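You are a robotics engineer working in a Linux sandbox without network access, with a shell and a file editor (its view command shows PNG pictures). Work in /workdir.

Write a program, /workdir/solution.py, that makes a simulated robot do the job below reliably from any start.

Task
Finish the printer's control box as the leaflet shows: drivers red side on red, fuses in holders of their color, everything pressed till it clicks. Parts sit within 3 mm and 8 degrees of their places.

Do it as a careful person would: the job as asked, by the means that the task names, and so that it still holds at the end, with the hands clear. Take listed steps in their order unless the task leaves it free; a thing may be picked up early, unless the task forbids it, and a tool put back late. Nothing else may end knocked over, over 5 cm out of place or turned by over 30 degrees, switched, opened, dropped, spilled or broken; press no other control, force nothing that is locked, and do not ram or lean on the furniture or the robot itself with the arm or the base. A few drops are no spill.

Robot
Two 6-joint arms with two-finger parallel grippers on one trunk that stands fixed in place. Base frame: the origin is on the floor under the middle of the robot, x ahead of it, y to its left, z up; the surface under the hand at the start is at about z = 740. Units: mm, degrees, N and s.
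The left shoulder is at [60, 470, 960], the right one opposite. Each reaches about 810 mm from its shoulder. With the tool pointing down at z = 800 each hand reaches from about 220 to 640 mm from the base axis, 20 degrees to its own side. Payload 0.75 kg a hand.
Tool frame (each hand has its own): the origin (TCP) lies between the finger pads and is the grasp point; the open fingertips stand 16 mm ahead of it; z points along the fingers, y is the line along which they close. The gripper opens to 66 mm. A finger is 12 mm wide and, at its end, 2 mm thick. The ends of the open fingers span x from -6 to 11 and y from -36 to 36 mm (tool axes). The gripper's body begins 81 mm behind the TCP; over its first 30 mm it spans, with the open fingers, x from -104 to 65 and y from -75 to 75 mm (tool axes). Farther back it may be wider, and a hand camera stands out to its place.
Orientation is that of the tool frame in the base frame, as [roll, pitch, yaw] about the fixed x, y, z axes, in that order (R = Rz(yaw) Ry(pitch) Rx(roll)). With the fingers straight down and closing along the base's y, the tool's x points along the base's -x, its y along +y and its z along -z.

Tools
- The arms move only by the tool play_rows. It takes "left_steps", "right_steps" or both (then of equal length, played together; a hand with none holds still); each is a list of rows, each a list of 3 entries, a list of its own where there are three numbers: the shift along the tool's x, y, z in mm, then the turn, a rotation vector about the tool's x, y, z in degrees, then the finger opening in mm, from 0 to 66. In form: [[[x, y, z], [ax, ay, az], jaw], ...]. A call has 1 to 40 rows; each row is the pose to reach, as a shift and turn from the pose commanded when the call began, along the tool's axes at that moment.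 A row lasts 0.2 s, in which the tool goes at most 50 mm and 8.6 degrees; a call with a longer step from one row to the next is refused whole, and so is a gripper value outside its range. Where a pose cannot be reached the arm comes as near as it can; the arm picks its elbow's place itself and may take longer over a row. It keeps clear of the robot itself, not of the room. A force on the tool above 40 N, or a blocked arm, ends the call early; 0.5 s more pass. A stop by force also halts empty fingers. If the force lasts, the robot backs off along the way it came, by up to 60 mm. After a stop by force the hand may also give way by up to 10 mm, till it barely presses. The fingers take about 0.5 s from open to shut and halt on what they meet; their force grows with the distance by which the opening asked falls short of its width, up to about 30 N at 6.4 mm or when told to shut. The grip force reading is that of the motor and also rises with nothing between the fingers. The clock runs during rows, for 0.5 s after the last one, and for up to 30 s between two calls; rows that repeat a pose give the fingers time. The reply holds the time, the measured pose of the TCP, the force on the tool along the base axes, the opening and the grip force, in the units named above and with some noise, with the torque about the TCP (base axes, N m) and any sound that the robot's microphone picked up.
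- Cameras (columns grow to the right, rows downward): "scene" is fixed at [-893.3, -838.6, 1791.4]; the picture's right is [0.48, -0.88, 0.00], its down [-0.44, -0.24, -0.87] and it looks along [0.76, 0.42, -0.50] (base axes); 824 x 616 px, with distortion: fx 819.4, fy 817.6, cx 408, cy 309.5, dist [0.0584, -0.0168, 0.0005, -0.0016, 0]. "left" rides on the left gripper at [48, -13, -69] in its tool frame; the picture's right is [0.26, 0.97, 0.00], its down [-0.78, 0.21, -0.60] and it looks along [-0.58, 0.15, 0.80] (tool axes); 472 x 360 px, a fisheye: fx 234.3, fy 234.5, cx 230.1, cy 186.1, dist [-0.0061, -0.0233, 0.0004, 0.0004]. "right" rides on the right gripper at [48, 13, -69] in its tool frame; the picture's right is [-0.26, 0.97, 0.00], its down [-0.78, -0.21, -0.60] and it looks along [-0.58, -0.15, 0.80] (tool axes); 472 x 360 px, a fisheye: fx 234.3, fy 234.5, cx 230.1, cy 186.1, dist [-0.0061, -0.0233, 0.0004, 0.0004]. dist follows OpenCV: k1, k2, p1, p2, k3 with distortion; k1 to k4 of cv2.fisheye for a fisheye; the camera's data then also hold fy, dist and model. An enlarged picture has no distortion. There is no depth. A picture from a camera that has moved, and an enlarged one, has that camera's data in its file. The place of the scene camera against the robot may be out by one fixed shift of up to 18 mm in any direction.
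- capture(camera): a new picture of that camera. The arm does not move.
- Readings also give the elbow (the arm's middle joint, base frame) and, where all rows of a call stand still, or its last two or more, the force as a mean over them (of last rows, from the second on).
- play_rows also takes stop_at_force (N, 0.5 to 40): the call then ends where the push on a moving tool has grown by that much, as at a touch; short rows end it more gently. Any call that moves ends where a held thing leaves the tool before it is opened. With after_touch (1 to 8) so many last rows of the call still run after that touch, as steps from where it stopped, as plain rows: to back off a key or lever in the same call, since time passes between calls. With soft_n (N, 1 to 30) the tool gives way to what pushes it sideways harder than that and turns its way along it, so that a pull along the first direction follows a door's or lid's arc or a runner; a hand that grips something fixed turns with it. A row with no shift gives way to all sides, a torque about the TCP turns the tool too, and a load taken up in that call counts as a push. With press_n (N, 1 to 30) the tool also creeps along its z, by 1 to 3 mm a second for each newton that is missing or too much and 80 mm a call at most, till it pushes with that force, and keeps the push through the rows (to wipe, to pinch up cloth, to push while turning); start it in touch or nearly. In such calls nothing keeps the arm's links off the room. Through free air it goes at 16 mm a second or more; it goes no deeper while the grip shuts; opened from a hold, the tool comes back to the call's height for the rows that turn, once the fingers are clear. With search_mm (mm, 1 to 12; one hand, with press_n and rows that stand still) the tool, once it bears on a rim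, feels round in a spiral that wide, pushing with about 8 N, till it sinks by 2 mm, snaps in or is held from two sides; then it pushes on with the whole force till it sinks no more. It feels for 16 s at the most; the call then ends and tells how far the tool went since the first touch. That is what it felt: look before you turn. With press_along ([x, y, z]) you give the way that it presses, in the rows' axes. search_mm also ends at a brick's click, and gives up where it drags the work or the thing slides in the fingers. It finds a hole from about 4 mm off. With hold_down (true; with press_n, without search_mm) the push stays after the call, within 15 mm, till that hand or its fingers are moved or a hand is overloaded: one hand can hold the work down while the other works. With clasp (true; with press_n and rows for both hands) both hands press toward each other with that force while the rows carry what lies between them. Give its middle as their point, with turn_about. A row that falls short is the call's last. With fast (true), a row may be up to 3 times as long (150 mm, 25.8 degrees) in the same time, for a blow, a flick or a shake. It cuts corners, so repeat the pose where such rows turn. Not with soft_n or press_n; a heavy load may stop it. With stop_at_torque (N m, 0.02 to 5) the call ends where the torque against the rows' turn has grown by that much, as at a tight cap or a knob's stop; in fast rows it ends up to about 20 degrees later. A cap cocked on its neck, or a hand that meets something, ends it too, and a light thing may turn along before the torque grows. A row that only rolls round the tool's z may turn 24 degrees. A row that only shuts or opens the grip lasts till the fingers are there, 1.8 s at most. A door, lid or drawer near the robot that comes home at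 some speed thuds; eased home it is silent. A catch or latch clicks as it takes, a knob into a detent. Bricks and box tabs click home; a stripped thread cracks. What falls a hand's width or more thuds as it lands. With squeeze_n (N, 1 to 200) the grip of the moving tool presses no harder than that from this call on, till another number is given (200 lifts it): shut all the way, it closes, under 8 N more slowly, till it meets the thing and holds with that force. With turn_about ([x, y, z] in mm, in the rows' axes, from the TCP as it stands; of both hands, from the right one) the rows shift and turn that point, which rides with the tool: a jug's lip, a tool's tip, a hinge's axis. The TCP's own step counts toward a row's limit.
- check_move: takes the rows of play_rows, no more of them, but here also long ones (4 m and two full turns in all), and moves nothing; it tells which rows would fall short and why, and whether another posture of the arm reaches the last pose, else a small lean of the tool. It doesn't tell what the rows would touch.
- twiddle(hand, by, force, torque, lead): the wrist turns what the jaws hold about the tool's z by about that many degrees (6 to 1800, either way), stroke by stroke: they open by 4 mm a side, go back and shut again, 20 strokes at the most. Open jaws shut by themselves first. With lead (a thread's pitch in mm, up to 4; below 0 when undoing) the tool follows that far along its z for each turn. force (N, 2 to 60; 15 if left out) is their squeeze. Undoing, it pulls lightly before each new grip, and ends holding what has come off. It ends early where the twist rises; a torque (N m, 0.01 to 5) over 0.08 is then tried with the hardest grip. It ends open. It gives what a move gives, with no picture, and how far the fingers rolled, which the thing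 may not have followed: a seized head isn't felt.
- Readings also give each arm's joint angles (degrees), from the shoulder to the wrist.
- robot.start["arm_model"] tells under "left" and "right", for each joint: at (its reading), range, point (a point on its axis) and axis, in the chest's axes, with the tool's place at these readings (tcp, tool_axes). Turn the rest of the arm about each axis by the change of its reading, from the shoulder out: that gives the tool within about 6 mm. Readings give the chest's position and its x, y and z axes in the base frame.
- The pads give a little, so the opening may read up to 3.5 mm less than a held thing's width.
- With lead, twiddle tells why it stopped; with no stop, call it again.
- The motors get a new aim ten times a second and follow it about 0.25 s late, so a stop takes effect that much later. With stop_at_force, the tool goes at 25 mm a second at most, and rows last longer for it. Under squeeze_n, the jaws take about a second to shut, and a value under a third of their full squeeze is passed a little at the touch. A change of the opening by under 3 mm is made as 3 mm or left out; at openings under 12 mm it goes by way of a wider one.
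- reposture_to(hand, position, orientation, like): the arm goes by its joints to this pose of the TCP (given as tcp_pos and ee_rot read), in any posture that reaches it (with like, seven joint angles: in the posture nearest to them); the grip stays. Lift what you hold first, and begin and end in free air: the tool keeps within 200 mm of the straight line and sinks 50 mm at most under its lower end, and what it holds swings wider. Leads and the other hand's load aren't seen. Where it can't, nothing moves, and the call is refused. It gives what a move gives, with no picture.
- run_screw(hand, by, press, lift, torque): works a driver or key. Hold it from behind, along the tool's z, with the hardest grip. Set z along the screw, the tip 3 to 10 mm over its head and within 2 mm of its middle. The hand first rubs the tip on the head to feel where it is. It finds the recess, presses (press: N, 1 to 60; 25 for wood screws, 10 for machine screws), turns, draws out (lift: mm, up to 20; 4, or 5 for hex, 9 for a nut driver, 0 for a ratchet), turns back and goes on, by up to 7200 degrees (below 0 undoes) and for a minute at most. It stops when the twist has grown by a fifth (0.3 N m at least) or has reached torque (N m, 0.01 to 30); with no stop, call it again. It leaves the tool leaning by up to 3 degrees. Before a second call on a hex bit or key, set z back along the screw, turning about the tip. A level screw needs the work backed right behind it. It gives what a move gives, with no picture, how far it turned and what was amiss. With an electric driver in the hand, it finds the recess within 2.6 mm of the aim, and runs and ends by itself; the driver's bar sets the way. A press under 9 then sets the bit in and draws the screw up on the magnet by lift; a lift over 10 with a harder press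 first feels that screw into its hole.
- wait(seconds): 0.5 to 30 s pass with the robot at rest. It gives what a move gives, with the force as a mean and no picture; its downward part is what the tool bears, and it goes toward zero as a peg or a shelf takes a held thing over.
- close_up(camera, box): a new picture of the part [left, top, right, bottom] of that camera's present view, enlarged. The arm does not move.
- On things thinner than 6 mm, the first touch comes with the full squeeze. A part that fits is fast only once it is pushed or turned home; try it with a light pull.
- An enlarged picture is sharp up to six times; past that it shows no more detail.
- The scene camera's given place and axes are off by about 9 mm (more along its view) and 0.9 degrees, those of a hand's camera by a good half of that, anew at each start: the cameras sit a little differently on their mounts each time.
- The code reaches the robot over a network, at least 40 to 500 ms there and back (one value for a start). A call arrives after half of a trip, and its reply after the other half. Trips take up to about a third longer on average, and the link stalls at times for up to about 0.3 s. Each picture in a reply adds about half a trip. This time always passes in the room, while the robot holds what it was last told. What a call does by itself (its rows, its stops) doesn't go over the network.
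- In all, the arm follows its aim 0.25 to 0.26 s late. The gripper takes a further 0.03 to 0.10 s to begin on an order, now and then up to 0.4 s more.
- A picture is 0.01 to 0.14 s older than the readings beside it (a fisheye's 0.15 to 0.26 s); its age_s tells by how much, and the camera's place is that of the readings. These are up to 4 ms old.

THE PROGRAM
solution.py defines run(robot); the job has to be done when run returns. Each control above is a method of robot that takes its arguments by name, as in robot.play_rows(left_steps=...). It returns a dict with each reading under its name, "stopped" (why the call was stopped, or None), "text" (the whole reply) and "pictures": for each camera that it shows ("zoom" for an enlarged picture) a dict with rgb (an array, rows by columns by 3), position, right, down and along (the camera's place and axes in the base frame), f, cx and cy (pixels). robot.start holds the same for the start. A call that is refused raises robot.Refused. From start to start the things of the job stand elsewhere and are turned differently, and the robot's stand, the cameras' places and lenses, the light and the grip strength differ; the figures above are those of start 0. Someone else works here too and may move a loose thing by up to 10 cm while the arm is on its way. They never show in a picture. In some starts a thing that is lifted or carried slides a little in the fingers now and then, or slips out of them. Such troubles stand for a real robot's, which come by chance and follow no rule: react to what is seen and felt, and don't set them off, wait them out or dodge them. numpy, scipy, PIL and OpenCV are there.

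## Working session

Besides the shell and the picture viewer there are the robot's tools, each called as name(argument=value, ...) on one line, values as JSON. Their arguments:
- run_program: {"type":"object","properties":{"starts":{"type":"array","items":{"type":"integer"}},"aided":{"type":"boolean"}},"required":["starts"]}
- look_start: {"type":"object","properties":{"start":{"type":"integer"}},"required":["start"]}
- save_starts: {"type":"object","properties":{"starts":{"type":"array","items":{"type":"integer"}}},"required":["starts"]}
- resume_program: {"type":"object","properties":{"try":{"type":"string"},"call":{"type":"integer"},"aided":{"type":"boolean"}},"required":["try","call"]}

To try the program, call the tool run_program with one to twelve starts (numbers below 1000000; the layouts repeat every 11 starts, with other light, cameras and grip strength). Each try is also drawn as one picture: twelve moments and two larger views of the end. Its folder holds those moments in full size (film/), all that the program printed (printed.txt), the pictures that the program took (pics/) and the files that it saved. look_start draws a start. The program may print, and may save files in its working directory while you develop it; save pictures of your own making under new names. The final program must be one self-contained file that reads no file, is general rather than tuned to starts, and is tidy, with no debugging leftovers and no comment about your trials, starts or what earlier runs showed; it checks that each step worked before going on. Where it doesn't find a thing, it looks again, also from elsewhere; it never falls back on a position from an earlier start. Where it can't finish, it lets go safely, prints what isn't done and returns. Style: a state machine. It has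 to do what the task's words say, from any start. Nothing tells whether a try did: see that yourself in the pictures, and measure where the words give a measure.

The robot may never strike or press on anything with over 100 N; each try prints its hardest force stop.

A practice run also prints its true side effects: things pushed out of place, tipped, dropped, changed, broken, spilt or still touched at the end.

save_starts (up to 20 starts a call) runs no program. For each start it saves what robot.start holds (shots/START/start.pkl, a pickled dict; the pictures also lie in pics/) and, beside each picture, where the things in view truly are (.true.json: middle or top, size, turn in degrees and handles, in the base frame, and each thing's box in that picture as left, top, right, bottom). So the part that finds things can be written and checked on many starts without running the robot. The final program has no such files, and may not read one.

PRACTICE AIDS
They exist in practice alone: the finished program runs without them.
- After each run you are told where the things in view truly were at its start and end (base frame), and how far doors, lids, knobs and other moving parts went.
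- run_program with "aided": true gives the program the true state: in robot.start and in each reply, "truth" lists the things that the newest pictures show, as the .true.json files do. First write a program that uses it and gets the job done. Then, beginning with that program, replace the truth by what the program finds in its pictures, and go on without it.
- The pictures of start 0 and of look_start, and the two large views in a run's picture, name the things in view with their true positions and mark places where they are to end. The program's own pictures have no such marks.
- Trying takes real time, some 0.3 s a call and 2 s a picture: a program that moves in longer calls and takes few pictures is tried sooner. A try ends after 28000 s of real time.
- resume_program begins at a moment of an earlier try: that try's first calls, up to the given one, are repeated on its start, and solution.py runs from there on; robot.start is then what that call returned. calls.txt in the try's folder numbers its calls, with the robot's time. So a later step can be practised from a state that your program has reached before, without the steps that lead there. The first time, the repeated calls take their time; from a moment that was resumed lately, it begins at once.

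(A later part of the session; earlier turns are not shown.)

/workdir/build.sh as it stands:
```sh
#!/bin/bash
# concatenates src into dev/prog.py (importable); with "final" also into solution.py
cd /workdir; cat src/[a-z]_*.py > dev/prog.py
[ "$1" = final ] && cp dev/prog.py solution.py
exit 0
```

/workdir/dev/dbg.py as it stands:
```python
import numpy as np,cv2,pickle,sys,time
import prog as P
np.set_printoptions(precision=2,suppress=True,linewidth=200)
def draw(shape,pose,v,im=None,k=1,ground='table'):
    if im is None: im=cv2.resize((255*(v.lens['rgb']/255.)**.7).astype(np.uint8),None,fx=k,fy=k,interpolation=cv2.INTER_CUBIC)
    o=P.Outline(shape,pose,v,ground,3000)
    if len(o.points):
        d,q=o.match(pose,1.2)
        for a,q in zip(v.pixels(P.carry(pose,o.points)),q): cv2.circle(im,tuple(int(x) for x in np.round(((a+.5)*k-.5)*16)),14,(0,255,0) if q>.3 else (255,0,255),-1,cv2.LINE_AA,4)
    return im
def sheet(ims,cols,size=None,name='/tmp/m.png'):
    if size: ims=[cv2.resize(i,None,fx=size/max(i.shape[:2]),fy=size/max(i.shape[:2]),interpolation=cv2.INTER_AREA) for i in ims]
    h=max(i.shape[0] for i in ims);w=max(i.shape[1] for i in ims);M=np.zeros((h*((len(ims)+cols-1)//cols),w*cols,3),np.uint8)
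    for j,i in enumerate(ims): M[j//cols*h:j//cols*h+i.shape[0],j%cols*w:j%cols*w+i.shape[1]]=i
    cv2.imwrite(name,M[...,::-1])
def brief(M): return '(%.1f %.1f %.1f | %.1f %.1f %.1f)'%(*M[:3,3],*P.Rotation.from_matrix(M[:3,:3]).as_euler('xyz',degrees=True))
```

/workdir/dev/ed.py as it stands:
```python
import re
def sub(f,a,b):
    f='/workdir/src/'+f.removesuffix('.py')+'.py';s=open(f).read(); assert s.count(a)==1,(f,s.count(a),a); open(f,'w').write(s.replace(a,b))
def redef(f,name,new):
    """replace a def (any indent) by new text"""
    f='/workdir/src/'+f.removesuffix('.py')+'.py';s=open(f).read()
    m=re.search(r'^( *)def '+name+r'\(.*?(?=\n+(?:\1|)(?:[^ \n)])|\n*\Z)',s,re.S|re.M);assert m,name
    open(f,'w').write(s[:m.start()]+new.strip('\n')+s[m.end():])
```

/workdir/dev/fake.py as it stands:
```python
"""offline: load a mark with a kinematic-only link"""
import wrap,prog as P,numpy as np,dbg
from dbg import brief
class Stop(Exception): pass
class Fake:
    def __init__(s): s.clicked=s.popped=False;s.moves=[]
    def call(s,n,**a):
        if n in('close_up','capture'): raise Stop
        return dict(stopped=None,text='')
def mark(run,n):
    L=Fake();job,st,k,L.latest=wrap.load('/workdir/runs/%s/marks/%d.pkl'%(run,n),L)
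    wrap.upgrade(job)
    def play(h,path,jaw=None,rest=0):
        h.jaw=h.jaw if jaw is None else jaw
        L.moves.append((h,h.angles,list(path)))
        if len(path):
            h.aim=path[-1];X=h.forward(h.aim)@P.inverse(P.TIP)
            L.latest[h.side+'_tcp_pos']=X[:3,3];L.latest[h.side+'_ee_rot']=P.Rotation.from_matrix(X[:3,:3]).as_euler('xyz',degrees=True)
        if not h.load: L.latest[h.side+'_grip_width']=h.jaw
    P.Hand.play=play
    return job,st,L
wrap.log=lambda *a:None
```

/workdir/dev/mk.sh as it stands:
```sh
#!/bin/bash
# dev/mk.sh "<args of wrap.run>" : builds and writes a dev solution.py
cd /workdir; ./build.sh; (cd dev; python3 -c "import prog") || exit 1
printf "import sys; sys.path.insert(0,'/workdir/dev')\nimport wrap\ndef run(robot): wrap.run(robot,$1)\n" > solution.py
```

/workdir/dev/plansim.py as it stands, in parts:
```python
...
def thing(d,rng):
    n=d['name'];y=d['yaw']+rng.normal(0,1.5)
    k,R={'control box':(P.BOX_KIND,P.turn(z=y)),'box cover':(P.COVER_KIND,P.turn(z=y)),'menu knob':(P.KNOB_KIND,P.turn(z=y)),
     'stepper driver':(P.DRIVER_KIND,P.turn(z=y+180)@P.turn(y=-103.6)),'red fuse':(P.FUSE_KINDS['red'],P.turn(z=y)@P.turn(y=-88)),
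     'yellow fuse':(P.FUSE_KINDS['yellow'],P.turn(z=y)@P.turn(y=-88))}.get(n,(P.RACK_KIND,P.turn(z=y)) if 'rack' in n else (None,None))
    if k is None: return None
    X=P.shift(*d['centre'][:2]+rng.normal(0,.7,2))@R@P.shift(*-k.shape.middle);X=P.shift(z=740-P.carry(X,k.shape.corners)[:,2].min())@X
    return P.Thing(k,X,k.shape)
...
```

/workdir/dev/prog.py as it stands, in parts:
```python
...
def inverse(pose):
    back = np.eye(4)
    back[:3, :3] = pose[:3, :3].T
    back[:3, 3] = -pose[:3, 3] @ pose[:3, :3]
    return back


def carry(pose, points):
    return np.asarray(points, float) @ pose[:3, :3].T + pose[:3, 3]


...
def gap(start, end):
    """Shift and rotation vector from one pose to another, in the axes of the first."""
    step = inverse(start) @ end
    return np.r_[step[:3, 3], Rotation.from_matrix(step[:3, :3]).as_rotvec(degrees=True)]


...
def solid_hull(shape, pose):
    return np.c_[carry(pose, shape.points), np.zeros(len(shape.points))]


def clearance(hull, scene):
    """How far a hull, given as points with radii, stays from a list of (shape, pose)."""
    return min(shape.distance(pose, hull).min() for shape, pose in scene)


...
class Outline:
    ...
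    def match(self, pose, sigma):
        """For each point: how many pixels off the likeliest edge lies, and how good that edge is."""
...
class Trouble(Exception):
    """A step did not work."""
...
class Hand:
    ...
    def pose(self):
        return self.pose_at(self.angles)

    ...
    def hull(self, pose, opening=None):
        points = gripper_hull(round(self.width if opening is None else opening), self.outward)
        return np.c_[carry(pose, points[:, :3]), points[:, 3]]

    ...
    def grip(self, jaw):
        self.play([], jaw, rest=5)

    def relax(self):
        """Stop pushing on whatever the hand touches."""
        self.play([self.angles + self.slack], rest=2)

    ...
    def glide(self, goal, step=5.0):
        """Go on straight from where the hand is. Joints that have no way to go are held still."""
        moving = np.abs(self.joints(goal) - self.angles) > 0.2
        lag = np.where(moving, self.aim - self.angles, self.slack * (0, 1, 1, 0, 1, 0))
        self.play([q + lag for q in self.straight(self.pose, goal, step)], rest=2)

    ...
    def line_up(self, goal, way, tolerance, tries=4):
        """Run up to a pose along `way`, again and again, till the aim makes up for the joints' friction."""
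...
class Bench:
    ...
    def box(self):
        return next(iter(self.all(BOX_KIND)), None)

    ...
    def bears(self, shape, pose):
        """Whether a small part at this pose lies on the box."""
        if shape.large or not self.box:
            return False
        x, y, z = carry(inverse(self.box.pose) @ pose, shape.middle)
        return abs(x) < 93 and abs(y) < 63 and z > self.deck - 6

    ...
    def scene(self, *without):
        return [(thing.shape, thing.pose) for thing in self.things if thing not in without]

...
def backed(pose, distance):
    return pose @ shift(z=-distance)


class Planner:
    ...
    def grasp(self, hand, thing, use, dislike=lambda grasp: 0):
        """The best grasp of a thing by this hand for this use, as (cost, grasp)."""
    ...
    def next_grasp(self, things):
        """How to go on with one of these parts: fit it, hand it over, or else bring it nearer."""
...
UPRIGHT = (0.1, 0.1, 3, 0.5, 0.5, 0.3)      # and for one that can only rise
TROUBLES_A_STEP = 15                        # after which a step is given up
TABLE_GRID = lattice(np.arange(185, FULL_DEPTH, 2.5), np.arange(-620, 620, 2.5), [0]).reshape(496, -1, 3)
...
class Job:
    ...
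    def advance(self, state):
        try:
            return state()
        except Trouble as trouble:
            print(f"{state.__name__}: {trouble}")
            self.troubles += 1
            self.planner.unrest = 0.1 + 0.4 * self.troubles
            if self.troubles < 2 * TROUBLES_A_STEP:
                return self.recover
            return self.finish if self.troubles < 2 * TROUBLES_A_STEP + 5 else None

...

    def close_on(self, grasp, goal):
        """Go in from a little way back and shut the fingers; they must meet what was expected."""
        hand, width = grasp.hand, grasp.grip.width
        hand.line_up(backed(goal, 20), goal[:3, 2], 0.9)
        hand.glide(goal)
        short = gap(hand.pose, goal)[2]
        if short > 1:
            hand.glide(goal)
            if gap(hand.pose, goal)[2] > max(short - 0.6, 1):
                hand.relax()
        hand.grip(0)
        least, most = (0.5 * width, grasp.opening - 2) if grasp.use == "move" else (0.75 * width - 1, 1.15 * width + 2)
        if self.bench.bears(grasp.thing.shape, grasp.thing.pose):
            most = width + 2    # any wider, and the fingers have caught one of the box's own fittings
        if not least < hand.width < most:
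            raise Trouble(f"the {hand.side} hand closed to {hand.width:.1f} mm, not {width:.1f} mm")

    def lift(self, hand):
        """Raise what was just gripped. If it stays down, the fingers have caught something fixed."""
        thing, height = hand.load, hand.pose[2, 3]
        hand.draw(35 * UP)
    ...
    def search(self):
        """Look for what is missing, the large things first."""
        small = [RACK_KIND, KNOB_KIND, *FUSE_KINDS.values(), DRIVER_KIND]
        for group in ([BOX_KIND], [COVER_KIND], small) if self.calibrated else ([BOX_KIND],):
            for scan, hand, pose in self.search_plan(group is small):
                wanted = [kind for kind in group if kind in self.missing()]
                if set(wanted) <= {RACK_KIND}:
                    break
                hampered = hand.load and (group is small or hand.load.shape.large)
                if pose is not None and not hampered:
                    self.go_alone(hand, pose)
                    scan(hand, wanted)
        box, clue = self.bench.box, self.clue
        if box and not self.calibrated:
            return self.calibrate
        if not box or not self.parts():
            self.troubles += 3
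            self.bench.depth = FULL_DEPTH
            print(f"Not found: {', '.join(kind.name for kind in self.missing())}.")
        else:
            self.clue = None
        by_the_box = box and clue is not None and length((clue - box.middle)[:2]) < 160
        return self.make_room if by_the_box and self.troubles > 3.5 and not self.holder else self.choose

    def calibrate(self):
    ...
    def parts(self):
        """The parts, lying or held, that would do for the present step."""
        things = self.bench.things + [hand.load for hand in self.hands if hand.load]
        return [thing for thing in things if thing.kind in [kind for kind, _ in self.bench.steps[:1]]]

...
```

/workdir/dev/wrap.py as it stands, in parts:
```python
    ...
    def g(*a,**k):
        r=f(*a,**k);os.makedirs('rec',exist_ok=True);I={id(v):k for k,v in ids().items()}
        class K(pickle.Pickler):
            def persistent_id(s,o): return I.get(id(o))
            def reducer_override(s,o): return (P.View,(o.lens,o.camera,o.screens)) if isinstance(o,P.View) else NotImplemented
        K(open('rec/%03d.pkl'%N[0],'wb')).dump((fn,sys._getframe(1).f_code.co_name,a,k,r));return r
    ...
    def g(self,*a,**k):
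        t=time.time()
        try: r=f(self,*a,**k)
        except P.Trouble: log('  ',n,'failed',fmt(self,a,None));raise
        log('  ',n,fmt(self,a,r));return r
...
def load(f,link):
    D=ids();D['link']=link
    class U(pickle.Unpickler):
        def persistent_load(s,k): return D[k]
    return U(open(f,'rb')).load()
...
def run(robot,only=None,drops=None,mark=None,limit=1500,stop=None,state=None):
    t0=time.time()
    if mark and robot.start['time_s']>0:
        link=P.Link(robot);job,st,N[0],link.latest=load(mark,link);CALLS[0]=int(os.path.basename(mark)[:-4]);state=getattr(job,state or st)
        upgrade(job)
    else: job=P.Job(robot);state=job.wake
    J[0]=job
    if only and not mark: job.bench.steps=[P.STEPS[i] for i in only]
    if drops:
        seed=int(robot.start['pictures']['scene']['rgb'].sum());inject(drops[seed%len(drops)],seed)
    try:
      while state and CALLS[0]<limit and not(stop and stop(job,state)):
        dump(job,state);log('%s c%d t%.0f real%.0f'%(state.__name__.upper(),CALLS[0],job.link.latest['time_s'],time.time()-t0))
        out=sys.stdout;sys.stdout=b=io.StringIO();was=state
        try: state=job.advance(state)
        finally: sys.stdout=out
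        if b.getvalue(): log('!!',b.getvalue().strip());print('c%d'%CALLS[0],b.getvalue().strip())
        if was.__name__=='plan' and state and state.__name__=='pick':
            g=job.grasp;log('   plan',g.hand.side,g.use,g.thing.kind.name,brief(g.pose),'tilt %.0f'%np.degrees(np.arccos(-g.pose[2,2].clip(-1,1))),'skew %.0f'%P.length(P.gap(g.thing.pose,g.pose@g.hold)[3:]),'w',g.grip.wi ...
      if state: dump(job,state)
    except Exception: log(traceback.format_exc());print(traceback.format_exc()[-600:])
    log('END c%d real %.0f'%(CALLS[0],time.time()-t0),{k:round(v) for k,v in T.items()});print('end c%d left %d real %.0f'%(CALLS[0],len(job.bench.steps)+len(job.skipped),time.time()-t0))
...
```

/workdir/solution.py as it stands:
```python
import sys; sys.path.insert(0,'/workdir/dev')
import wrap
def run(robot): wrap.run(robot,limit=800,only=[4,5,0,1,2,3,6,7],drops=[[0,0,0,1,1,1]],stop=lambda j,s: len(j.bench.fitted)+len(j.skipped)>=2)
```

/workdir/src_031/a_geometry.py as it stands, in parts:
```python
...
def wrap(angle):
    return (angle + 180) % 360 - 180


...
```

```bash
cd /workdir/dev; python3 - <<'E'
from ed import *
sub('g_job',"""        return self.make_room if by_the_box and self.troubles > 3.5 and not self.holder else self.choose
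""","""        stuck = not self.parts() or self.grasp is None
        return self.make_room if stuck and by_the_box and not self.holder else self.choose
""")
E
cd ..; ./build.sh; cd dev; cat > t1.py <<'E'
from fake import *
for s,n in ((101,385),(101,374),(102,450)):
    job,st,L=mark('045_start%d'%s,n);B=job.bench;p=job.parts()[0];job.planner.unrest=.1
    print(s,st,'in box',(P.inverse(B.box.pose)@p.pose@np.r_[p.shape.middle,1]).round(1),'room %.1f'%P.clearance(P.solid_hull(p.shape,p.pose),B.scene(p)))
    for u in (.1,2,2):
        job.planner.unrest=u;g=job.planner.next_grasp([p]);h=g.hand.hull(g.pose,22);h=h[h[:,3]<1]
        print('   ',g and (g.hand.side,g.use,g.grip.width,g.opening,brief(P.inverse(B.box.pose)@g.pose)),'%.1f'%P.clearance(h,B.scene(p)),'grip centre in hand',P.carry(P.inverse(g.pose)@p.pose,g.grip.centre).round(1))
E
OMP_NUM_THREADS=1 python3 t1.py
```

```text
101 pick in box [58.3 25.4 54.7  1. ] room -0.2
    ('right', 'move', 18.4, 32.4, '(58.1 25.3 56.4 | 178.6 15.2 -0.6)') 1.7 grip centre in hand [ 1.1 -0.1  0.7]
    ('right', 'move', 18.4, 32.4, '(58.1 25.3 56.4 | 178.6 15.2 -0.6)') 1.7 grip centre in hand [ 1.1 -0.1  0.7]
    ('right', 'move', 18.4, 32.4, '(58.1 25.3 56.4 | 178.6 15.2 -0.6)') 1.7 grip centre in hand [ 1.1 -0.1  0.7]
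101 pick in box [57.9 25.6 53.6  1. ] room -0.3
    ('right', 'move', 18.4, 32.4, '(58.2 25.6 55.2 | -179.8 -8.2 -179.9)') 1.4 grip centre in hand [-0.5 -0.   0.9]
    ('right', 'move', 18.4, 25.4, '(58.2 25.6 55.2 | -179.8 -8.2 -179.9)') 1.4 grip centre in hand [-0.5 -0.   0.9]
    ('right', 'move', 18.4, 25.4, '(58.2 25.6 55.2 | -179.8 -8.2 -179.9)') 1.4 grip centre in hand [-0.5 -0.   0.9]
102 pick in box [60.8 20.3 54.5  1. ] room -1.0
    ('left', 'pass', 18.4, 32.4, '(58.2 20.4 54.9 | -178.9 32.0 -0.2)') -0.2 grip centre in hand [ 1.6  0.1 -0.4]
    ('left', 'pass', 18.4, 32.4, '(58.2 20.4 54.9 | -178.9 32.0 -0.2)') -0.2 grip centre in hand [ 1.6  0.1 -0.4]
    ('left', 'pass', 18.4, 32.4, '(58.2 20.4 54.9 | -178.9 32.0 -0.2)') -0.2 grip centre in hand [ 1.6  0.1 -0.4]
```

```bash
cd /workdir/dev; python3 - <<'E'
from ed import *
redef('g_job','close_on','''
    def close_on(self, grasp, goal):
        """Go in from a little way back and shut the fingers; they must meet what was expected."""
        hand, width = grasp.hand, grasp.grip.width
        on_box = grasp.thing in self.bench.things and self.bench.bears(grasp.thing.shape, grasp.thing.pose)
        for back in (20, 5) if on_box else (20,):
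            hand.line_up(backed(goal, back), goal[:3, 2], 0.9)
        hand.glide(goal)
        short = gap(hand.pose, goal)[2]
        if short > 1 + on_box:
            hand.glide(goal)
            if gap(hand.pose, goal)[2] > max(short - 0.6, 1):
                hand.relax()
        hand.grip(0)
        least, most = (0.5 * width, grasp.opening - 2) if grasp.use == "move" else (0.75 * width - 1, 1.15 * width + 2)
        if on_box:
            most = width + 2    # any wider, and the fingers have caught one of the box's own fittings
        if not least < hand.width < most:
            raise Trouble(f"the {hand.side} hand closed to {hand.width:.1f} mm, not {width:.1f} mm")
''')
s=open('wrap.py').read()
s=s.replace("""    if mark and robot.start['time_s']>0:
""","""    if isinstance(mark,list): mark=min(mark,key=lambda m:abs(load(m,None)[3]['time_s']-robot.start['time_s']))
    if mark and robot.start['time_s']>0:
""")
open('wrap.py','w').write(s)
E
cd ..; dev/mk.sh "limit=520,mark=['/workdir/runs/045_start101/marks/370.pkl','/workdir/runs/045_start104/marks/299.pkl'],stop=lambda j,s: len(j.bench.fitted)+len(j.skipped)>=2 or s.__name__=='offer'"; awk 'length>120' dev/prog.py
```

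```text
(no output)
```

resume_program(try="045_start104", call=299, aided=true)

```text
start 104: the program ran to its end; ended at 940 s after 120 calls; force stops 0; side effects: cb fuse yellow is still touched; picture: runs/046_start104/film.png
truly, at the start (base frame, mm): control box middle [477.0, 75.0, 784.0], turned -99.0 degrees; stepper driver middle [628.0, 420.0, 747.0], turned 148.0 degrees; stepper driver middle [587.0, 378.0, 747.0], turned 83.0 degrees; stepper driver middle [388.0, 380.0, 747.0], turned -20.0 degrees; stepper driver middle [612.0, 127.0, 747.0], turned 103.0 degrees; red fuse middle [631.0, 56.0, 743.0], turned 109.0 degrees; yellow fuse middle [616.0, 258.0, 743.0], turned -94.0 degrees; box cover middle [525.0, -168.0, 768.0], turned -77.0 degrees; menu knob middle [280.0, -39.0, 749.0], turned -115.0 degrees; fuse rack middle [647.0, 305.0, 746.0], turned -90.0 degrees
truly, at the end (base frame, mm): control box middle [337.0, -237.0, 784.0], turned -98.0 degrees; stepper driver middle [628.0, 420.0, 747.0], turned 148.0 degrees; stepper driver middle [587.0, 378.0, 747.0], turned 83.0 degrees; stepper driver middle [388.0, 380.0, 747.0], turned -20.0 degrees; red fuse middle [463.0, -203.0, 749.0], turned -8.0 degrees; yellow fuse middle [375.0, 150.0, 786.0], turned 64.0 degrees; box cover middle [550.0, -268.0, 768.0], turned -117.0 degrees; menu knob middle [280.0, -39.0, 749.0], turned -115.0 degrees; fuse rack middle [648.0, 305.0, 746.0], turned -89.0 degrees; leaflet middle [824.0, 55.0, 873.0], turned -92.0 degrees
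c363 Not found: red fuse.
end c419 left 8 real 357
```

resume_program(try="045_start101", call=370, aided=true)

```text
start 101: the program ran to its end; ended at 1062 s after 55 calls; force stops 0; side effects: cb fuse yellow is still touched; picture: runs/047_start101/film.png
truly, at the start (base frame, mm): control box middle [547.0, 0.0, 784.0], turned -90.0 degrees; stepper driver middle [581.0, -128.0, 747.0], turned 20.0 degrees; stepper driver middle [310.0, 141.0, 747.0], turned -142.0 degrees; stepper driver middle [361.0, 56.0, 747.0], turned -167.0 degrees; stepper driver middle [622.0, 125.0, 747.0], turned 121.0 degrees; red fuse middle [613.0, 270.0, 743.0], turned -52.0 degrees; yellow fuse middle [478.0, 201.0, 743.0], turned 172.0 degrees; box cover middle [546.0, -393.0, 768.0], turned -96.0 degrees; menu knob middle [345.0, 0.0, 749.0], turned 99.0 degrees
truly, at the end (base frame, mm): control box middle [421.0, -156.0, 784.0], turned -99.0 degrees; stepper driver middle [270.0, 68.0, 747.0], turned 123.0 degrees; stepper driver middle [310.0, 141.0, 747.0], turned -142.0 degrees; stepper driver middle [361.0, 56.0, 747.0], turned -167.0 degrees; stepper driver middle [622.0, 125.0, 747.0], turned 121.0 degrees; red fuse middle [434.0, -206.0, 798.0], turned -99.0 degrees; yellow fuse middle [457.0, 51.0, 788.0], turned -114.0 degrees; box cover middle [546.0, -393.0, 768.0], turned -96.0 degrees; menu knob middle [345.0, 0.0, 749.0], turned 99.0 degrees; fuse rack middle [647.0, 205.0, 746.0], turned -90.0 degrees; leaflet middle [798.0, -100.0, 873.0], turned -96.0 degrees
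c382 pick: the right hand closed to 22.4 mm, not 18.4 mm
end c425 left 7 real 235
```

```bash
cd /workdir; grep -v "look_out\|TRUE" runs/046_start104/log.txt | cut -c1-130 | head -32; python3 - <<'E'
import sys; sys.path.insert(0,'dev')
import wrap
j=wrap.load('runs/045_start104/marks/299.pkl',None)[0]; print(j.troubles)
E
```

```text
SEARCH c299 t687 real0
   #83 c302 inspect BOX+ 0.81 (395.4 -152.9 739.8 | -0.5 -0.1 -98.6)
   #84 c307 inspect BOX+ 0.67 (395.6 -152.8 740.7 | 0.0 -0.3 -98.8)
   #85 c313 identify FUSEr 0.40 (463.4 -209.1 748.6 | 93.2 4.0 171.0)
   #86 c338 identify FUSEr 0.16 (447.8 -195.2 743.1 | -11.0 -87.9 177.2)
   #87 c338 identify FUSEr 0.20 (446.8 -196.6 743.6 | -26.6 88.1 -33.8)
!! Not found: red fuse.
MAKE_ROOM c363 t810 real172
PICK c363 t810 real172
   #88 c366 inspect BOX+ 0.66 (395.7 -153.3 740.4 | -0.4 0.0 -98.6)
   line_up c368 right miss [-0.4 -0.1  1.4  0.  -0.3  0. ]
   glide miss [ 0.2  0.3 -0.3] dq [ 1  2 -5 -2  5  1]
   close_on c370 right miss [ 0.3  0.2 -0.2  0.  -0.2  0. ] w 22.1 F [2.1 1.3 5.3] op 29
PULL c370 t829 real193
   #89 c375 inspect BOX+ 0.73 (337.8 -239.2 740.5 | 0.2 -0.3 -97.7)
CHOOSE c375 t837 real210
SEARCH c375 t837 real210
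CHOOSE c375 t837 real210
PLAN c375 t837 real210
   plan left move yellow fuse (614.6 260.6 740.2 | 178.6 8.0 -171.7) tilt 8 skew 12 w 19.2 30.2 slide None
PICK c375 t837 real211
   #90 c378 inspect FUSEy 0.72 (616.2 255.7 743.5 | -39.7 -87.1 -53.7)
   line_up c383 left miss [-0.3  0.5 -0.4 -0.2 -0.3  0.2]
   glide miss [ 0.5 -0.3  0.1] dq [-1  2 -3  3  4 -1]
   close_on c385 left miss [-2.2 -1.8 -0.   0.3 -0.6  0. ] w 18.1 F [ 4.  -2.8  3.5] op 37
   #91 c387 measure_hold FUSEy 0.71 (610.3 258.7 761.3 | -50.5 -86.0 -31.9)
   measure_hold (-0.1 -2.8 0.3 | 85.9 80.5 176.5) w 18.1
   lift 17.7
SET_DOWN c387 t868 real250
   #92 c389 measure_hold FUSEy 0.55 (543.7 265.6 797.6 | -21.0 -87.9 -107.7)
   measure_hold (-0.0 -2.8 0.3 | 86.9 80.5 177.4) w 18.1
   line_up c392 left miss [ 2.  -1.2  1.9  0.3  0.3  0.1]
12.5
```

```bash
cd /workdir/dev; python3 - <<'E'
from ed import *
sub('g_job',"TROUBLES_A_STEP = 15 ","TROUBLES_A_STEP = 25 ")
sub('g_job',"0.1 + 0.4 * self.troubles","0.1 + 0.4 * min(self.troubles, 8)")
sub('g_job',"self.troubles += 3\n","self.troubles += 4\n")
E
cd ..
dev/mk.sh "limit=1300,drops=[[0,1,2,3,7],[1,2,3,3,6,7],[0,2,3,5,7,7]]"
```

```text
(no output)
```

run_program(starts=[112,113,114,115,116,117,118,119,120,121,122], aided=true)

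```text
start 112: the program ran to its end; ended at 2181 s after 773 calls; force stops 0; side effects: none; picture: runs/048_start112/film.png
truly, at the start (base frame, mm): control box middle [547.0, 0.0, 784.0], turned -90.0 degrees; stepper driver middle [581.0, -128.0, 747.0], turned 20.0 degrees; stepper driver middle [310.0, 141.0, 747.0], turned -142.0 degrees; stepper driver middle [361.0, 56.0, 747.0], turned -167.0 degrees; red fuse middle [613.0, 270.0, 743.0], turned -52.0 degrees; yellow fuse middle [478.0, 201.0, 743.0], turned 172.0 degrees; box cover middle [546.0, -393.0, 768.0], turned -96.0 degrees; menu knob middle [345.0, 0.0, 749.0], turned 99.0 degrees; fuse rack middle [647.0, 205.0, 746.0], turned -90.0 degrees
truly, at the end (base frame, mm): control box middle [419.0, -163.0, 784.0], turned -101.0 degrees; stepper driver middle [367.0, -64.0, 747.0], turned 96.0 degrees; box cover middle [419.0, -163.0, 808.0], turned -101.0 degrees; menu knob middle [377.0, -217.0, 828.0], turned -144.0 degrees
c57 pick: the driver is not where it was
c126 align: the right hand has lost the driver
c233 align: the right hand has lost the driver
c311 align: the right hand has lost the driver
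c435 align: the right hand has lost the yellow fuse
c575 align: the right hand has lost the knob
c610 pick: the left hand closed to 0.0 mm, not 24.4 mm
c614 pick: the knob is not where it was
c628 pick: the left hand closed to 0.0 mm, not 24.4 mm
c633 pick: the knob is not where it was
c641 pick: the knob is not where it was
c649 pick: the knob is not where it was
c686 align: the right hand has lost the knob
c731 hand_over: the right hand closed to 31.7 mm, not 24.4 mm
end c773 left 0 real 4484

start 113: the program ran to its end; ended at 1841 s after 740 calls; force stops 0; side effects: none; picture: runs/048_start113/film.png
truly, at the start (base frame, mm): control box middle [531.0, -99.0, 784.0], turned 75.0 degrees; stepper driver middle [401.0, 172.0, 747.0], turned -53.0 degrees; stepper driver middle [379.0, -76.0, 747.0], turned -139.0 degrees; stepper driver middle [336.0, 53.0, 747.0], turned 111.0 degrees; stepper driver middle [417.0, 50.0, 747.0], turned 153.0 degrees; red fuse middle [580.0, -232.0, 743.0], turned 111.0 degrees; yellow fuse middle [421.0, 105.0, 743.0], turned 110.0 degrees; box cover middle [530.0, -371.0, 768.0], turned -25.0 degrees; menu knob middle [371.0, -156.0, 749.0], turned 95.0 degrees; fuse rack middle [647.0, 105.0, 746.0], turned -90.0 degrees
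truly, at the end (base frame, mm): control box middle [365.0, -170.0, 784.0], turned 82.0 degrees; box cover middle [365.0, -170.0, 808.0], turned 82.0 degrees; menu knob middle [404.0, -115.0, 828.0], turned -49.0 degrees
c109 pick: the box is not where it was
c155 align: the right hand has lost the driver
c247 align: the right hand has lost the driver
c314 align: the right hand has lost the driver
c410 align: the right hand has lost the driver
c666 align: the right hand has lost the knob
end c740 left 0 real 3557

start 114: the program ran to its end; ended at 1692 s after 647 calls; force stops 0; side effects: none; picture: runs/048_start114/film.png
truly, at the start (base frame, mm): control box middle [555.0, -6.0, 784.0], turned -7.0 degrees; stepper driver middle [585.0, 391.0, 747.0], turned 8.0 degrees; stepper driver middle [470.0, 272.0, 747.0], turned 56.0 degrees; stepper driver middle [392.0, 126.0, 747.0], turned -59.0 degrees; stepper driver middle [453.0, 120.0, 747.0], turned 126.0 degrees; red fuse middle [492.0, 318.0, 743.0], turned -119.0 degrees; yellow fuse middle [581.0, 220.0, 743.0], turned 45.0 degrees; box cover middle [553.0, -211.0, 768.0], turned -102.0 degrees; menu knob middle [408.0, -92.0, 749.0], turned 123.0 degrees; fuse rack middle [647.0, 255.0, 746.0], turned -90.0 degrees
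truly, at the end (base frame, mm): control box middle [387.0, -155.0, 784.0], turned -3.0 degrees; box cover middle [387.0, -155.0, 808.0], turned -4.0 degrees; menu knob middle [445.0, -189.0, 828.0], turned 23.0 degrees
c160 align: the right hand has lost the driver
c231 align: the right hand has lost the driver
c300 align: the right hand has lost the driver
c358 align: the right hand has lost the driver
c571 align: the right hand has lost the knob
end c647 left 0 real 3357

start 115: the program ran to its end; ended at 1775 s after 728 calls; force stops 0; side effects: none; picture: runs/048_start115/film.png
truly, at the start (base frame, mm): control box middle [477.0, 75.0, 784.0], turned -99.0 degrees; stepper driver middle [628.0, 420.0, 747.0], turned 148.0 degrees; stepper driver middle [588.0, 377.0, 747.0], turned 83.0 degrees; stepper driver middle [388.0, 380.0, 747.0], turned -20.0 degrees; stepper driver middle [612.0, 127.0, 747.0], turned 103.0 degrees; red fuse middle [631.0, 56.0, 743.0], turned 109.0 degrees; yellow fuse middle [617.0, 258.0, 743.0], turned -94.0 degrees; box cover middle [525.0, -169.0, 768.0], turned -77.0 degrees; menu knob middle [280.0, -40.0, 749.0], turned -115.0 degrees; fuse rack middle [647.0, 305.0, 746.0], turned -90.0 degrees
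truly, at the end (base frame, mm): control box middle [385.0, -160.0, 784.0], turned -100.0 degrees; yellow fuse middle [394.0, -232.0, 798.0], turned 81.0 degrees; box cover middle [385.0, -160.0, 808.0], turned -100.0 degrees; menu knob middle [344.0, -214.0, 828.0], turned -76.0 degrees; fuse rack middle [650.0, 305.0, 746.0], turned -87.0 degrees
c187 align: the right hand has lost the driver
c256 align: the right hand has lost the driver
c305 hand_over: the driver can't be handed over as it is held
c307 hand_over: the driver can't be handed over as it is held
c346 align: the right hand has lost the driver
c369 align: the right hand has lost the driver
c539 pick: the cover is not where it was
c559 align: the right hand has lost the cover
c623 align: the right hand has lost the knob
c703 align: the knob can't be lined up
end c728 left 0 real 3657

start 116: the program ran to its end; ended at 1625 s after 677 calls; force stops 0; side effects: none; picture: runs/048_start116/film.png
truly, at the start (base frame, mm): control box middle [391.0, -71.0, 784.0], turned -35.0 degrees; stepper driver middle [512.0, 93.0, 747.0], turned 105.0 degrees; stepper driver middle [464.0, 201.0, 747.0], turned 63.0 degrees; stepper driver middle [551.0, 108.0, 747.0], turned -177.0 degrees; stepper driver middle [554.0, 177.0, 747.0], turned -151.0 degrees; red fuse middle [562.0, 30.0, 743.0], turned -40.0 degrees; yellow fuse middle [465.0, 77.0, 743.0], turned -103.0 degrees; box cover middle [647.0, -108.0, 768.0], turned 99.0 degrees; menu knob middle [448.0, -246.0, 749.0], turned 59.0 degrees
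truly, at the end (base frame, mm): control box middle [390.0, -72.0, 784.0], turned -34.0 degrees; stepper driver middle [397.0, -50.0, 800.0], turned -35.0 degrees; stepper driver middle [420.0, -66.0, 800.0], turned -35.0 degrees; red fuse middle [441.0, -81.0, 798.0], turned 143.0 degrees; yellow fuse middle [459.0, -94.0, 798.0], turned 144.0 degrees; box cover middle [390.0, -72.0, 808.0], turned -35.0 degrees; menu knob middle [422.0, -132.0, 828.0], turned -105.0 degrees
c137 align: the right hand has lost the driver
c169 pick: the driver is not where it was
c253 align: the right hand has lost the driver
c317 align: the right hand has lost the driver
c337 align: the right hand has lost the driver
c508 pick: the cover does not come up
c525 pick: the cover does not come up
c564 align: the right hand has lost the cover
c618 align: the right hand has lost the knob
end c677 left 0 real 3095

start 117: the program ran to its end; ended at 1875 s after 799 calls; force stops 0; side effects: none; picture: runs/048_start117/film.png
truly, at the start (base frame, mm): control box middle [596.0, 125.0, 784.0], turned 160.0 degrees; stepper driver middle [524.0, -8.0, 747.0], turned -109.0 degrees; stepper driver middle [401.0, 171.0, 747.0], turned -122.0 degrees; stepper driver middle [524.0, 338.0, 747.0], turned 165.0 degrees; stepper driver middle [627.0, 328.0, 747.0], turned -164.0 degrees; red fuse middle [670.0, 422.0, 743.0], turned 114.0 degrees; yellow fuse middle [564.0, 290.0, 743.0], turned -96.0 degrees; box cover middle [599.0, -141.0, 768.0], turned 4.0 degrees; menu knob middle [472.0, -72.0, 749.0], turned 0.0 degrees; fuse rack middle [697.0, 305.0, 746.0], turned -90.0 degrees
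truly, at the end (base frame, mm): control box middle [449.0, 225.0, 784.0], turned 158.0 degrees; box cover middle [449.0, 225.0, 808.0], turned 158.0 degrees; menu knob middle [405.0, 277.0, 828.0], turned 57.0 degrees
c148 align: the left hand has lost the driver
c229 align: the left hand has lost the driver
c321 align: the left hand has lost the driver
c445 align: the left hand has lost the driver
c505 pick: the red fuse is not where it was
c644 pick: the box has come in the way
c742 align: the left hand has lost the knob
end c799 left 0 real 3753

start 118: the program ran to its end; ended at 1769 s after 687 calls; force stops 0; side effects: none; picture: runs/048_start118/film.png
truly, at the start (base frame, mm): control box middle [538.0, 22.0, 784.0], turned 7.0 degrees; stepper driver middle [444.0, 215.0, 747.0], turned 54.0 degrees; stepper driver middle [531.0, 206.0, 747.0], turned 87.0 degrees; stepper driver middle [344.0, 87.0, 747.0], turned -130.0 degrees; stepper driver middle [544.0, 155.0, 747.0], turned -30.0 degrees; red fuse middle [637.0, 197.0, 743.0], turned -52.0 degrees; yellow fuse middle [493.0, 140.0, 743.0], turned 21.0 degrees; box cover middle [510.0, -222.0, 768.0], turned -103.0 degrees; menu knob middle [326.0, -43.0, 749.0], turned -67.0 degrees
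truly, at the end (base frame, mm): control box middle [333.0, -94.0, 784.0], turned 3.0 degrees; box cover middle [333.0, -94.0, 808.0], turned 3.0 degrees; menu knob middle [394.0, -122.0, 828.0], turned -34.0 degrees
c83 pick: the cover is not where it was
c177 align: the right hand has lost the driver
c259 align: the right hand has lost the driver
c323 align: the right hand has lost the driver
c347 align: the right hand has lost the driver
c360 pick: the right hand closed to 8.6 mm, not 22.6 mm
c566 align: the right hand has lost the cover
c613 align: the right hand has lost the knob
end c687 left 0 real 3330

start 119: the program ran to its end; ended at 1723 s after 704 calls; force stops 0; side effects: none; picture: runs/048_start119/film.png
truly, at the start (base frame, mm): control box middle [568.0, -65.0, 784.0], turned -53.0 degrees; stepper driver middle [554.0, 107.0, 747.0], turned -141.0 degrees; stepper driver middle [312.0, 98.0, 747.0], turned -93.0 degrees; stepper driver middle [538.0, 211.0, 747.0], turned 18.0 degrees; stepper driver middle [615.0, 234.0, 747.0], turned -65.0 degrees; red fuse middle [426.0, 42.0, 743.0], turned 123.0 degrees; yellow fuse middle [479.0, 143.0, 743.0], turned -136.0 degrees; box cover middle [581.0, -317.0, 768.0], turned -106.0 degrees; menu knob middle [403.0, -240.0, 749.0], turned 122.0 degrees
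truly, at the end (base frame, mm): control box middle [408.0, -85.0, 784.0], turned -53.0 degrees; stepper driver middle [387.0, -21.0, 800.0], turned -52.0 degrees; stepper driver middle [421.0, -66.0, 800.0], turned -52.0 degrees; stepper driver middle [404.0, -43.0, 800.0], turned -53.0 degrees; yellow fuse middle [467.0, -126.0, 798.0], turned 126.0 degrees; box cover middle [408.0, -85.0, 808.0], turned -53.0 degrees; menu knob middle [420.0, -151.0, 828.0], turned -132.0 degrees
c148 align: the right hand has lost the driver
c158 pick: the driver is not where it was
c168 pick: the driver is not where it was
c282 align: the right hand has lost the driver
c319 hand_over: the driver can't be handed over as it is held
c321 hand_over: the driver can't be handed over as it is held
c365 align: the right hand has lost the driver
c387 align: the right hand has lost the driver
c563 align: the right hand has lost the cover
c595 press: the cover did not click
c636 align: the right hand has lost the knob
end c704 left 0 real 3628

start 120: the program ran to its end; ended at 1774 s after 681 calls; force stops 0; side effects: none; picture: runs/048_start120/film.png
truly, at the start (base frame, mm): control box middle [631.0, -68.0, 784.0], turned 17.0 degrees; stepper driver middle [329.0, -42.0, 747.0], turned -98.0 degrees; stepper driver middle [325.0, -94.0, 747.0], turned -15.0 degrees; stepper driver middle [483.0, 88.0, 747.0], turned 104.0 degrees; stepper driver middle [533.0, 132.0, 747.0], turned 84.0 degrees; red fuse middle [510.0, 172.0, 743.0], turned -149.0 degrees; yellow fuse middle [419.0, 162.0, 743.0], turned -81.0 degrees; box cover middle [540.0, -425.0, 768.0], turned -154.0 degrees; menu knob middle [496.0, -257.0, 749.0], turned -147.0 degrees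; fuse rack middle [647.0, 105.0, 746.0], turned -90.0 degrees
truly, at the end (base frame, mm): control box middle [442.0, -213.0, 784.0], turned 15.0 degrees; stepper driver middle [402.0, -200.0, 800.0], turned 16.0 degrees; stepper driver middle [457.0, -186.0, 800.0], turned 15.0 degrees; stepper driver middle [429.0, -193.0, 800.0], turned 13.0 degrees; red fuse middle [482.0, -179.0, 798.0], turned -167.0 degrees; yellow fuse middle [503.0, -174.0, 798.0], turned -165.0 degrees; box cover middle [442.0, -213.0, 808.0], turned 15.0 degrees; menu knob middle [508.0, -227.0, 828.0], turned -165.0 degrees
c149 align: the right hand has lost the driver
c215 align: the right hand has lost the driver
c273 align: the right hand has lost the driver
c297 align: the right hand has lost the driver
c311 pick: the right hand closed to 19.5 mm, not 14.0 mm
c484 align: the right hand has lost the cover
c543 align: the right hand has lost the knob
c652 align: the knob can't be lined up
end c681 left 0 real 3517

start 121: the program ran to its end; ended at 1893 s after 794 calls; force stops 1, the hardest at 40 N; side effects: none; picture: runs/048_start121/film.png
truly, at the start (base frame, mm): control box middle [620.0, -102.0, 784.0], turned 90.0 degrees; stepper driver middle [300.0, 68.0, 747.0], turned -118.0 degrees; stepper driver middle [480.0, 91.0, 747.0], turned 145.0 degrees; stepper driver middle [496.0, -108.0, 747.0], turned 156.0 degrees; stepper driver middle [422.0, -118.0, 747.0], turned -45.0 degrees; red fuse middle [593.0, 170.0, 743.0], turned -141.0 degrees; yellow fuse middle [495.0, 133.0, 743.0], turned -180.0 degrees; box cover middle [550.0, -367.0, 768.0], turned 28.0 degrees; menu knob middle [428.0, -229.0, 749.0], turned -43.0 degrees
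truly, at the end (base frame, mm): control box middle [412.0, -201.0, 784.0], turned 88.0 degrees; box cover middle [412.0, -201.0, 808.0], turned 88.0 degrees; menu knob middle [445.0, -142.0, 828.0], turned -52.0 degrees
c148 align: the right hand has lost the driver
c266 align: the right hand has lost the driver
c344 align: the right hand has lost the driver
c398 pick: the left hand stopped: stopped in row 1 (left hand): the force on the tool passed its limit at 40 N (the readings are from after the stop); the commanded pose is now the measured one
c404 pick: the red fuse is not where it was
c444 hand_over: the left hand stopped: stopped in row 19 (left hand): the held thing left the tool; the commanded pose is now the measured one
c532 align: the right hand has lost the yellow fuse
c658 align: the right hand has lost the knob
c715 align: the right hand has lost the knob
end c794 left 0 real 3640

start 122: the program ran to its end; ended at 1927 s after 784 calls; force stops 0; side effects: none; picture: runs/048_start122/film.png
truly, at the start (base frame, mm): control box middle [394.0, -30.0, 784.0], turned 90.0 degrees; stepper driver middle [464.0, 196.0, 747.0], turned -76.0 degrees; stepper driver middle [473.0, 131.0, 747.0], turned 112.0 degrees; stepper driver middle [674.0, 122.0, 747.0], turned 80.0 degrees; stepper driver middle [533.0, -23.0, 747.0], turned -67.0 degrees; red fuse middle [533.0, -72.0, 743.0], turned -3.0 degrees; yellow fuse middle [295.0, 82.0, 743.0], turned -165.0 degrees; box cover middle [557.0, -237.0, 768.0], turned -174.0 degrees; menu knob middle [536.0, 97.0, 749.0], turned 33.0 degrees; fuse rack middle [647.0, 205.0, 746.0], turned -90.0 degrees
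truly, at the end (base frame, mm): control box middle [324.0, -98.0, 784.0], turned 92.0 degrees; box cover middle [324.0, -98.0, 808.0], turned 92.0 degrees; menu knob middle [353.0, -37.0, 828.0], turned 76.0 degrees
c107 align: the right hand has lost the driver
c217 align: the right hand has lost the driver
c292 align: the right hand has lost the driver
c419 pick: the left hand closed to 0.0 mm, not 18.4 mm
c423 pick: the yellow fuse is not where it was
c480 align: the right hand has lost the yellow fuse
c511 hand_over: the right hand closed to 9.0 mm, not 5.9 mm
c523 audit: a driver has come loose
c710 align: the right hand has lost the knob
c755 align: the right hand has lost the knob
end c784 left 0 real 3688
```

```bash
cd /workdir; f=runs/048_start112/log.txt; grep -n "RELEASE\|!!\|heard\|INJECT\|plan .* driver" $f | head -60 | cut -c1-120; grep -h "^   lift" runs/048_start116/log.txt | tr '\n' ' '; python3 - <<'E'
import re,glob,collections,numpy as np
D=collections.defaultdict(list)
for f in sorted(glob.glob('runs/048*/log.txt')):
    for l in open(f):
        m=re.match(r'\s+plan (\w+) (\w+) ([a-z ]+) \(',l)
        if m: cur=m[3].split()[-1]
        m=re.match(r'\s+lift ([-\d.]+)',l)
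        if m: D[cur].append(float(m[1]))
for k,v in D.items(): print(k,len(v),np.sort(v)[:8])
E
```

```text
31:   plan right move driver (582.1 -129.4 743.0 | -179.7 24.0 -148.8) tilt 24 skew 12 w 20.4 31.4 slide [-123.8 -157.1 
35:!! pick: the driver is not where it was
43:   plan right move driver (521.6 -161.6 745.0 | -180.0 24.0 -153.2) tilt 24 skew 0 w 20.4 34.4 slide [-123.8 -157.1  
73:   plan left pass driver (368.0 56.6 741.5 | 179.6 0.0 -167.2) tilt 0 skew 0 w 20.4 34.4 slide None
94:   INJECT drop driver [ 0.5 -1.6] z 8
96:!! align: the right hand has lost the driver
105:   plan right fit driver (454.5 -104.3 808.1 | -179.9 -0.0 170.3) tilt 0 skew 0 w 9 23.0 slide None
125:   c147 heard snap
127:RELEASE c148 t395 real661
134:   plan left pass driver (316.6 143.4 741.5 | -179.8 0.0 -142.5) tilt 0 skew 0 w 20.4 34.4 slide None
180:   c198 heard snap
182:RELEASE c199 t525 real913
189:   plan left pass driver (281.1 76.2 744.2 | 179.9 -16.0 114.2) tilt 16 skew 0 w 20.4 34.4 slide None
210:   INJECT drop driver [2.9 1.7] z 13
212:!! align: the right hand has lost the driver
220:   plan right fit driver (447.4 -155.5 806.6 | -179.2 5.0 -100.3) tilt 5 skew 0 w 14 28.0 slide None
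261:   c274 heard snap
263:RELEASE c275 t729 real1278
270:   plan left pass driver (628.0 118.6 743.1 | 179.9 24.0 132.4) tilt 24 skew 12 w 20.4 38.4 slide None
292:   INJECT drop driver [ 1.9 -2.1] z 34
294:!! align: the right hand has lost the driver
307:   plan right fit driver (449.6 -109.6 814.0 | -179.1 1.1 -100.4) tilt 1 skew 0 w 14 28.0 slide None
321:   c329 heard pop
347:   c344 heard snap
349:RELEASE c345 t950 real1692
413:   c400 heard snap
415:RELEASE c401 t1091 real1986
444:   INJECT drop yellow fuse [-0.3  0.2] z 11
446:!! align: the right hand has lost the yellow fuse
547:   c519 heard snap
549:RELEASE c520 t1437 real2631
591:   c555 heard snap
593:RELEASE c556 t1518 real2776
612:   INJECT drop knob [-1.7  1.8] z 37
614:   c573 heard thud
615:!! align: the right hand has lost the knob
664:!! pick: the left hand closed to 0.0 mm, not 24.4 mm
675:!! pick: the knob is not where it was
695:!! pick: the left hand closed to 0.0 mm, not 24.4 mm
703:!! pick: the knob is not where it was
714:!! pick: the knob is not where it was
725:!! pick: the knob is not where it was
760:   INJECT drop knob [-1.9 -1. ] z 17
762:!! align: the right hand has lost the knob
820:!! hand_over: the right hand closed to 31.7 mm, not 24.4 mm
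860:   c766 heard snap
862:RELEASE c767 t2163 real4432
   lift 27.1    lift 20.6    lift 24.7    lift 24.5    lift 18.5    lift 27.5    lift 23.7    lift 14.9    lift 24.9    lift 22.8    lift 23.2    lift 25.9    lift 11.1    lift 23.0    lift 24.2    lift 29.2    lift 27.9    lift 27.3 driver 83 [12.2 13.1 13.2 13.7 14.6 15.6 16.3 17.4]
fuse 37 [13.4 14.9 15.1 15.5 17.9 18.3 18.5 19.3]
cover 19 [11.1 14.4 19.  20.2 20.5 20.6 21.3 21.5]
knob 43 [12.8 19.6 20.6 20.9 21.1 22.3 22.4 23.3]
```

```bash
cd /workdir; f=runs/048_start112/log.txt; sed -n 292,362p $f | grep -v look_out | cut -c1-150
```

```text
   INJECT drop driver [ 1.9 -2.1] z 34
   TRUE stepper driver [357. -47. 747.] yaw 105.0 tilt 104
!! align: the right hand has lost the driver
RECOVER c311 t841 real1462
CHOOSE c312 t843 real1464
SEARCH c312 t843 real1464
   #105 c315 inspect BOX+ 0.76 (422.4 -162.1 740.4 | -0.1 -0.2 -100.4)
   #106 c316 identify DRIVER -0.10 (422.1 -218.2 805.4 | 102.8 0.6 -130.7)
   #107 c316 identify DRIVER -0.04 (407.6 -226.7 800.4 | -82.6 0.1 -111.2)
   #108 c317 identify DRIVER -0.07 (427.5 -209.5 805.1 | -103.8 0.5 85.5)
   #109 c317 identify DRIVER -0.03 (417.6 -218.8 795.1 | 86.3 17.6 176.6)
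   #110 c318 identify DRIVER 0.44 (449.8 -109.5 805.5 | 0.9 1.1 -100.4)
   #111 c318 identify DRIVER 0.11 (440.6 -110.0 810.7 | -46.8 17.9 -81.3)
CHOOSE c318 t856 real1527
PLAN c318 t856 real1527
   plan right fit driver (449.6 -109.6 814.0 | -179.1 1.1 -100.4) tilt 1 skew 0 w 14 28.0 slide None
PICK c318 t856 real1527
   #112 c320 inspect BOX+ 0.73 (421.8 -161.7 740.2 | 0.3 -0.4 -100.4)
   #113 c321 inspect DRIVER 0.47 (454.4 -104.0 797.1 | 0.2 -0.1 -100.0)
   #114 c321 identify DRIVER 0.24 (452.9 -108.4 808.8 | 2.1 -3.4 -100.9)
   #115 c321 identify DRIVER 0.05 (463.2 -110.7 817.0 | 93.0 21.1 -97.0)
   line_up c324 right miss [-0.   0.5  0.2  0.1 -0.2  0. ]
   line_up c326 right miss [-0.1  0.1  0.1 -0.4  0.2 -0.2]
   glide miss [-0.5  0.2  1.8] dq [-1  1  1  3 -4 -3]
   close_on c328 right miss [-0.3 -0.1  1.9 -0.1 -0.2  0. ] w 12.7 F [-1.1 -1.7  1.8] op 28
   TRUE control box [ 419. -163.  784.] yaw -100.0 tilt 0
   TRUE stepper driver [ 442. -160.  800.] yaw -100.0 tilt 0
   TRUE stepper driver [ 449. -107.  825.] yaw -100.0 tilt 2
   c329 heard pop
   #116 c330 measure_hold DRIVER 0.53 (449.7 -107.1 821.4 | -1.5 -1.0 -99.9)
   measure_hold (-0.2 0.1 6.6 | 179.7 -0.4 -0.1) w 12.7
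   lift 24.3
OFFER c330 t911 real1591
   TRUE stepper driver [ 436. -186.  840.] yaw -101.0 tilt 2
   TRUE stepper driver [ 436. -187.  840.] yaw -101.0 tilt 2
   #117 c333 inspect BOX+ 0.57 (420.5 -163.2 741.0 | 0.1 -0.3 -100.2)
ALIGN c333 t920 real1611
   line_up c334 right miss [-0.3 -0.5 -0.5  0.1  0.   0.1]
   #118 c336 sight_part BOX+ 0.60 (419.8 -162.0 741.8 | -0.0 -0.1 -100.2)
   #119 c336 sight_part BOX+ 0.74 (421.0 -162.3 740.6 | 0.2 -0.2 -100.1)
   #120 c336 fit DRIVER 0.63 (439.2 -186.8 812.2 | 0.4 -1.4 -100.5)
   measure_seating c336 [ 0.2  0.4 16.2  0.2 -1.2 -0.5] F [0.7 0.1 2.8] hold (-0.6 -0.1 7.9 | 179.9 0.7 0.1)
   line_up c337 right miss [ 0.2  0.4  0.5 -0.1 -0.2 -0.1]
   #121 c339 sight_part BOX+ 0.57 (419.5 -161.4 742.8 | 0.3 0.0 -100.0)
   #122 c339 sight_part BOX+ 0.75 (420.9 -162.4 740.2 | 0.2 -0.2 -100.0)
   #123 c339 fit DRIVER 0.59 (438.4 -186.5 803.8 | -0.3 -0.2 -99.8)
   measure_seating c339 [-0.1 -0.4  8.2 -0.4  0.   0.3] F [ 2.  -0.2  1.8] hold (-0.6 -0.0 8.0 | 179.5 0.8 -0.0)
   glide miss [-0.1 -0.3 -1.1] dq [-1  0 -2  1  3  0]
   #124 c342 sight_part BOX+ 0.56 (419.5 -161.0 742.7 | 0.3 0.1 -99.9)
   #125 c342 sight_part BOX+ 0.72 (420.8 -162.3 740.4 | 0.1 -0.2 -100.1)
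   #126 c342 fit DRIVER 0.62 (438.8 -186.6 796.8 | -0.4 -0.2 -99.9)
   measure_seating c342 [-0.1  0.   1.  -0.5 -0.1  0.2] F [-0.6  0.3  5.2] hold (-0.6 -0.1 7.9 | 179.5 0.9 0.0)
PRESS c342 t940 real1671
   push 10  z 804.5 F [ 2.7  0.6 13.5]
   c344 heard snap
   push 16  z 803.4 F [ 1.8 -0.5 17.4]
RELEASE c345 t950 real1692
   #127 c349 sight_part BOX+ 0.57 (419.4 -161.1 743.1 | 0.3 0.1 -100.0)
   #128 c349 sight_part BOX+ 0.73 (420.6 -162.4 740.3 | 0.1 -0.2 -100.1)
   #129 c349 fit DRIVER 0.72 (438.6 -186.9 795.7 | -0.1 -0.9 -100.1)
   measure_seating c349 [ 0.2  0.1 -0.  -0.2 -0.6 -0.1] F [ 0.5 -0.1 -3.8] hold (-0.6 -0.1 7.9 | 179.5 0.9 0.0)
CHOOSE c349 t954 real1706
AUDIT c349 t954 real1706
   #130 c352 inspect BOX+ 0.69 (421.4 -163.4 739.8 | -0.1 -0.4 -100.1)
   #131 c353 audit BOX+ 0.66 (421.7 -163.5 740.6 | -0.0 -0.3 -100.1)
   #132 c353 fit DRIVER 0.26 (454.4 -105.0 791.5 | 0.0 -0.7 -100.1)
   #133 c354 audit BOX+ 0.54 (421.7 -163.4 741.1 | 0.0 -0.3 -100.1)
   #134 c354 fit DRIVER 0.76 (449.6 -132.6 796.0 | -0.1 -0.5 -99.9)
   #135 c355 audit BOX+ 0.55 (422.3 -163.5 739.4 | 0.1 -0.4 -100.1)
   #136 c355 fit DRIVER 0.68 (445.2 -160.1 795.1 | 0.1 -0.3 -100.1)
```

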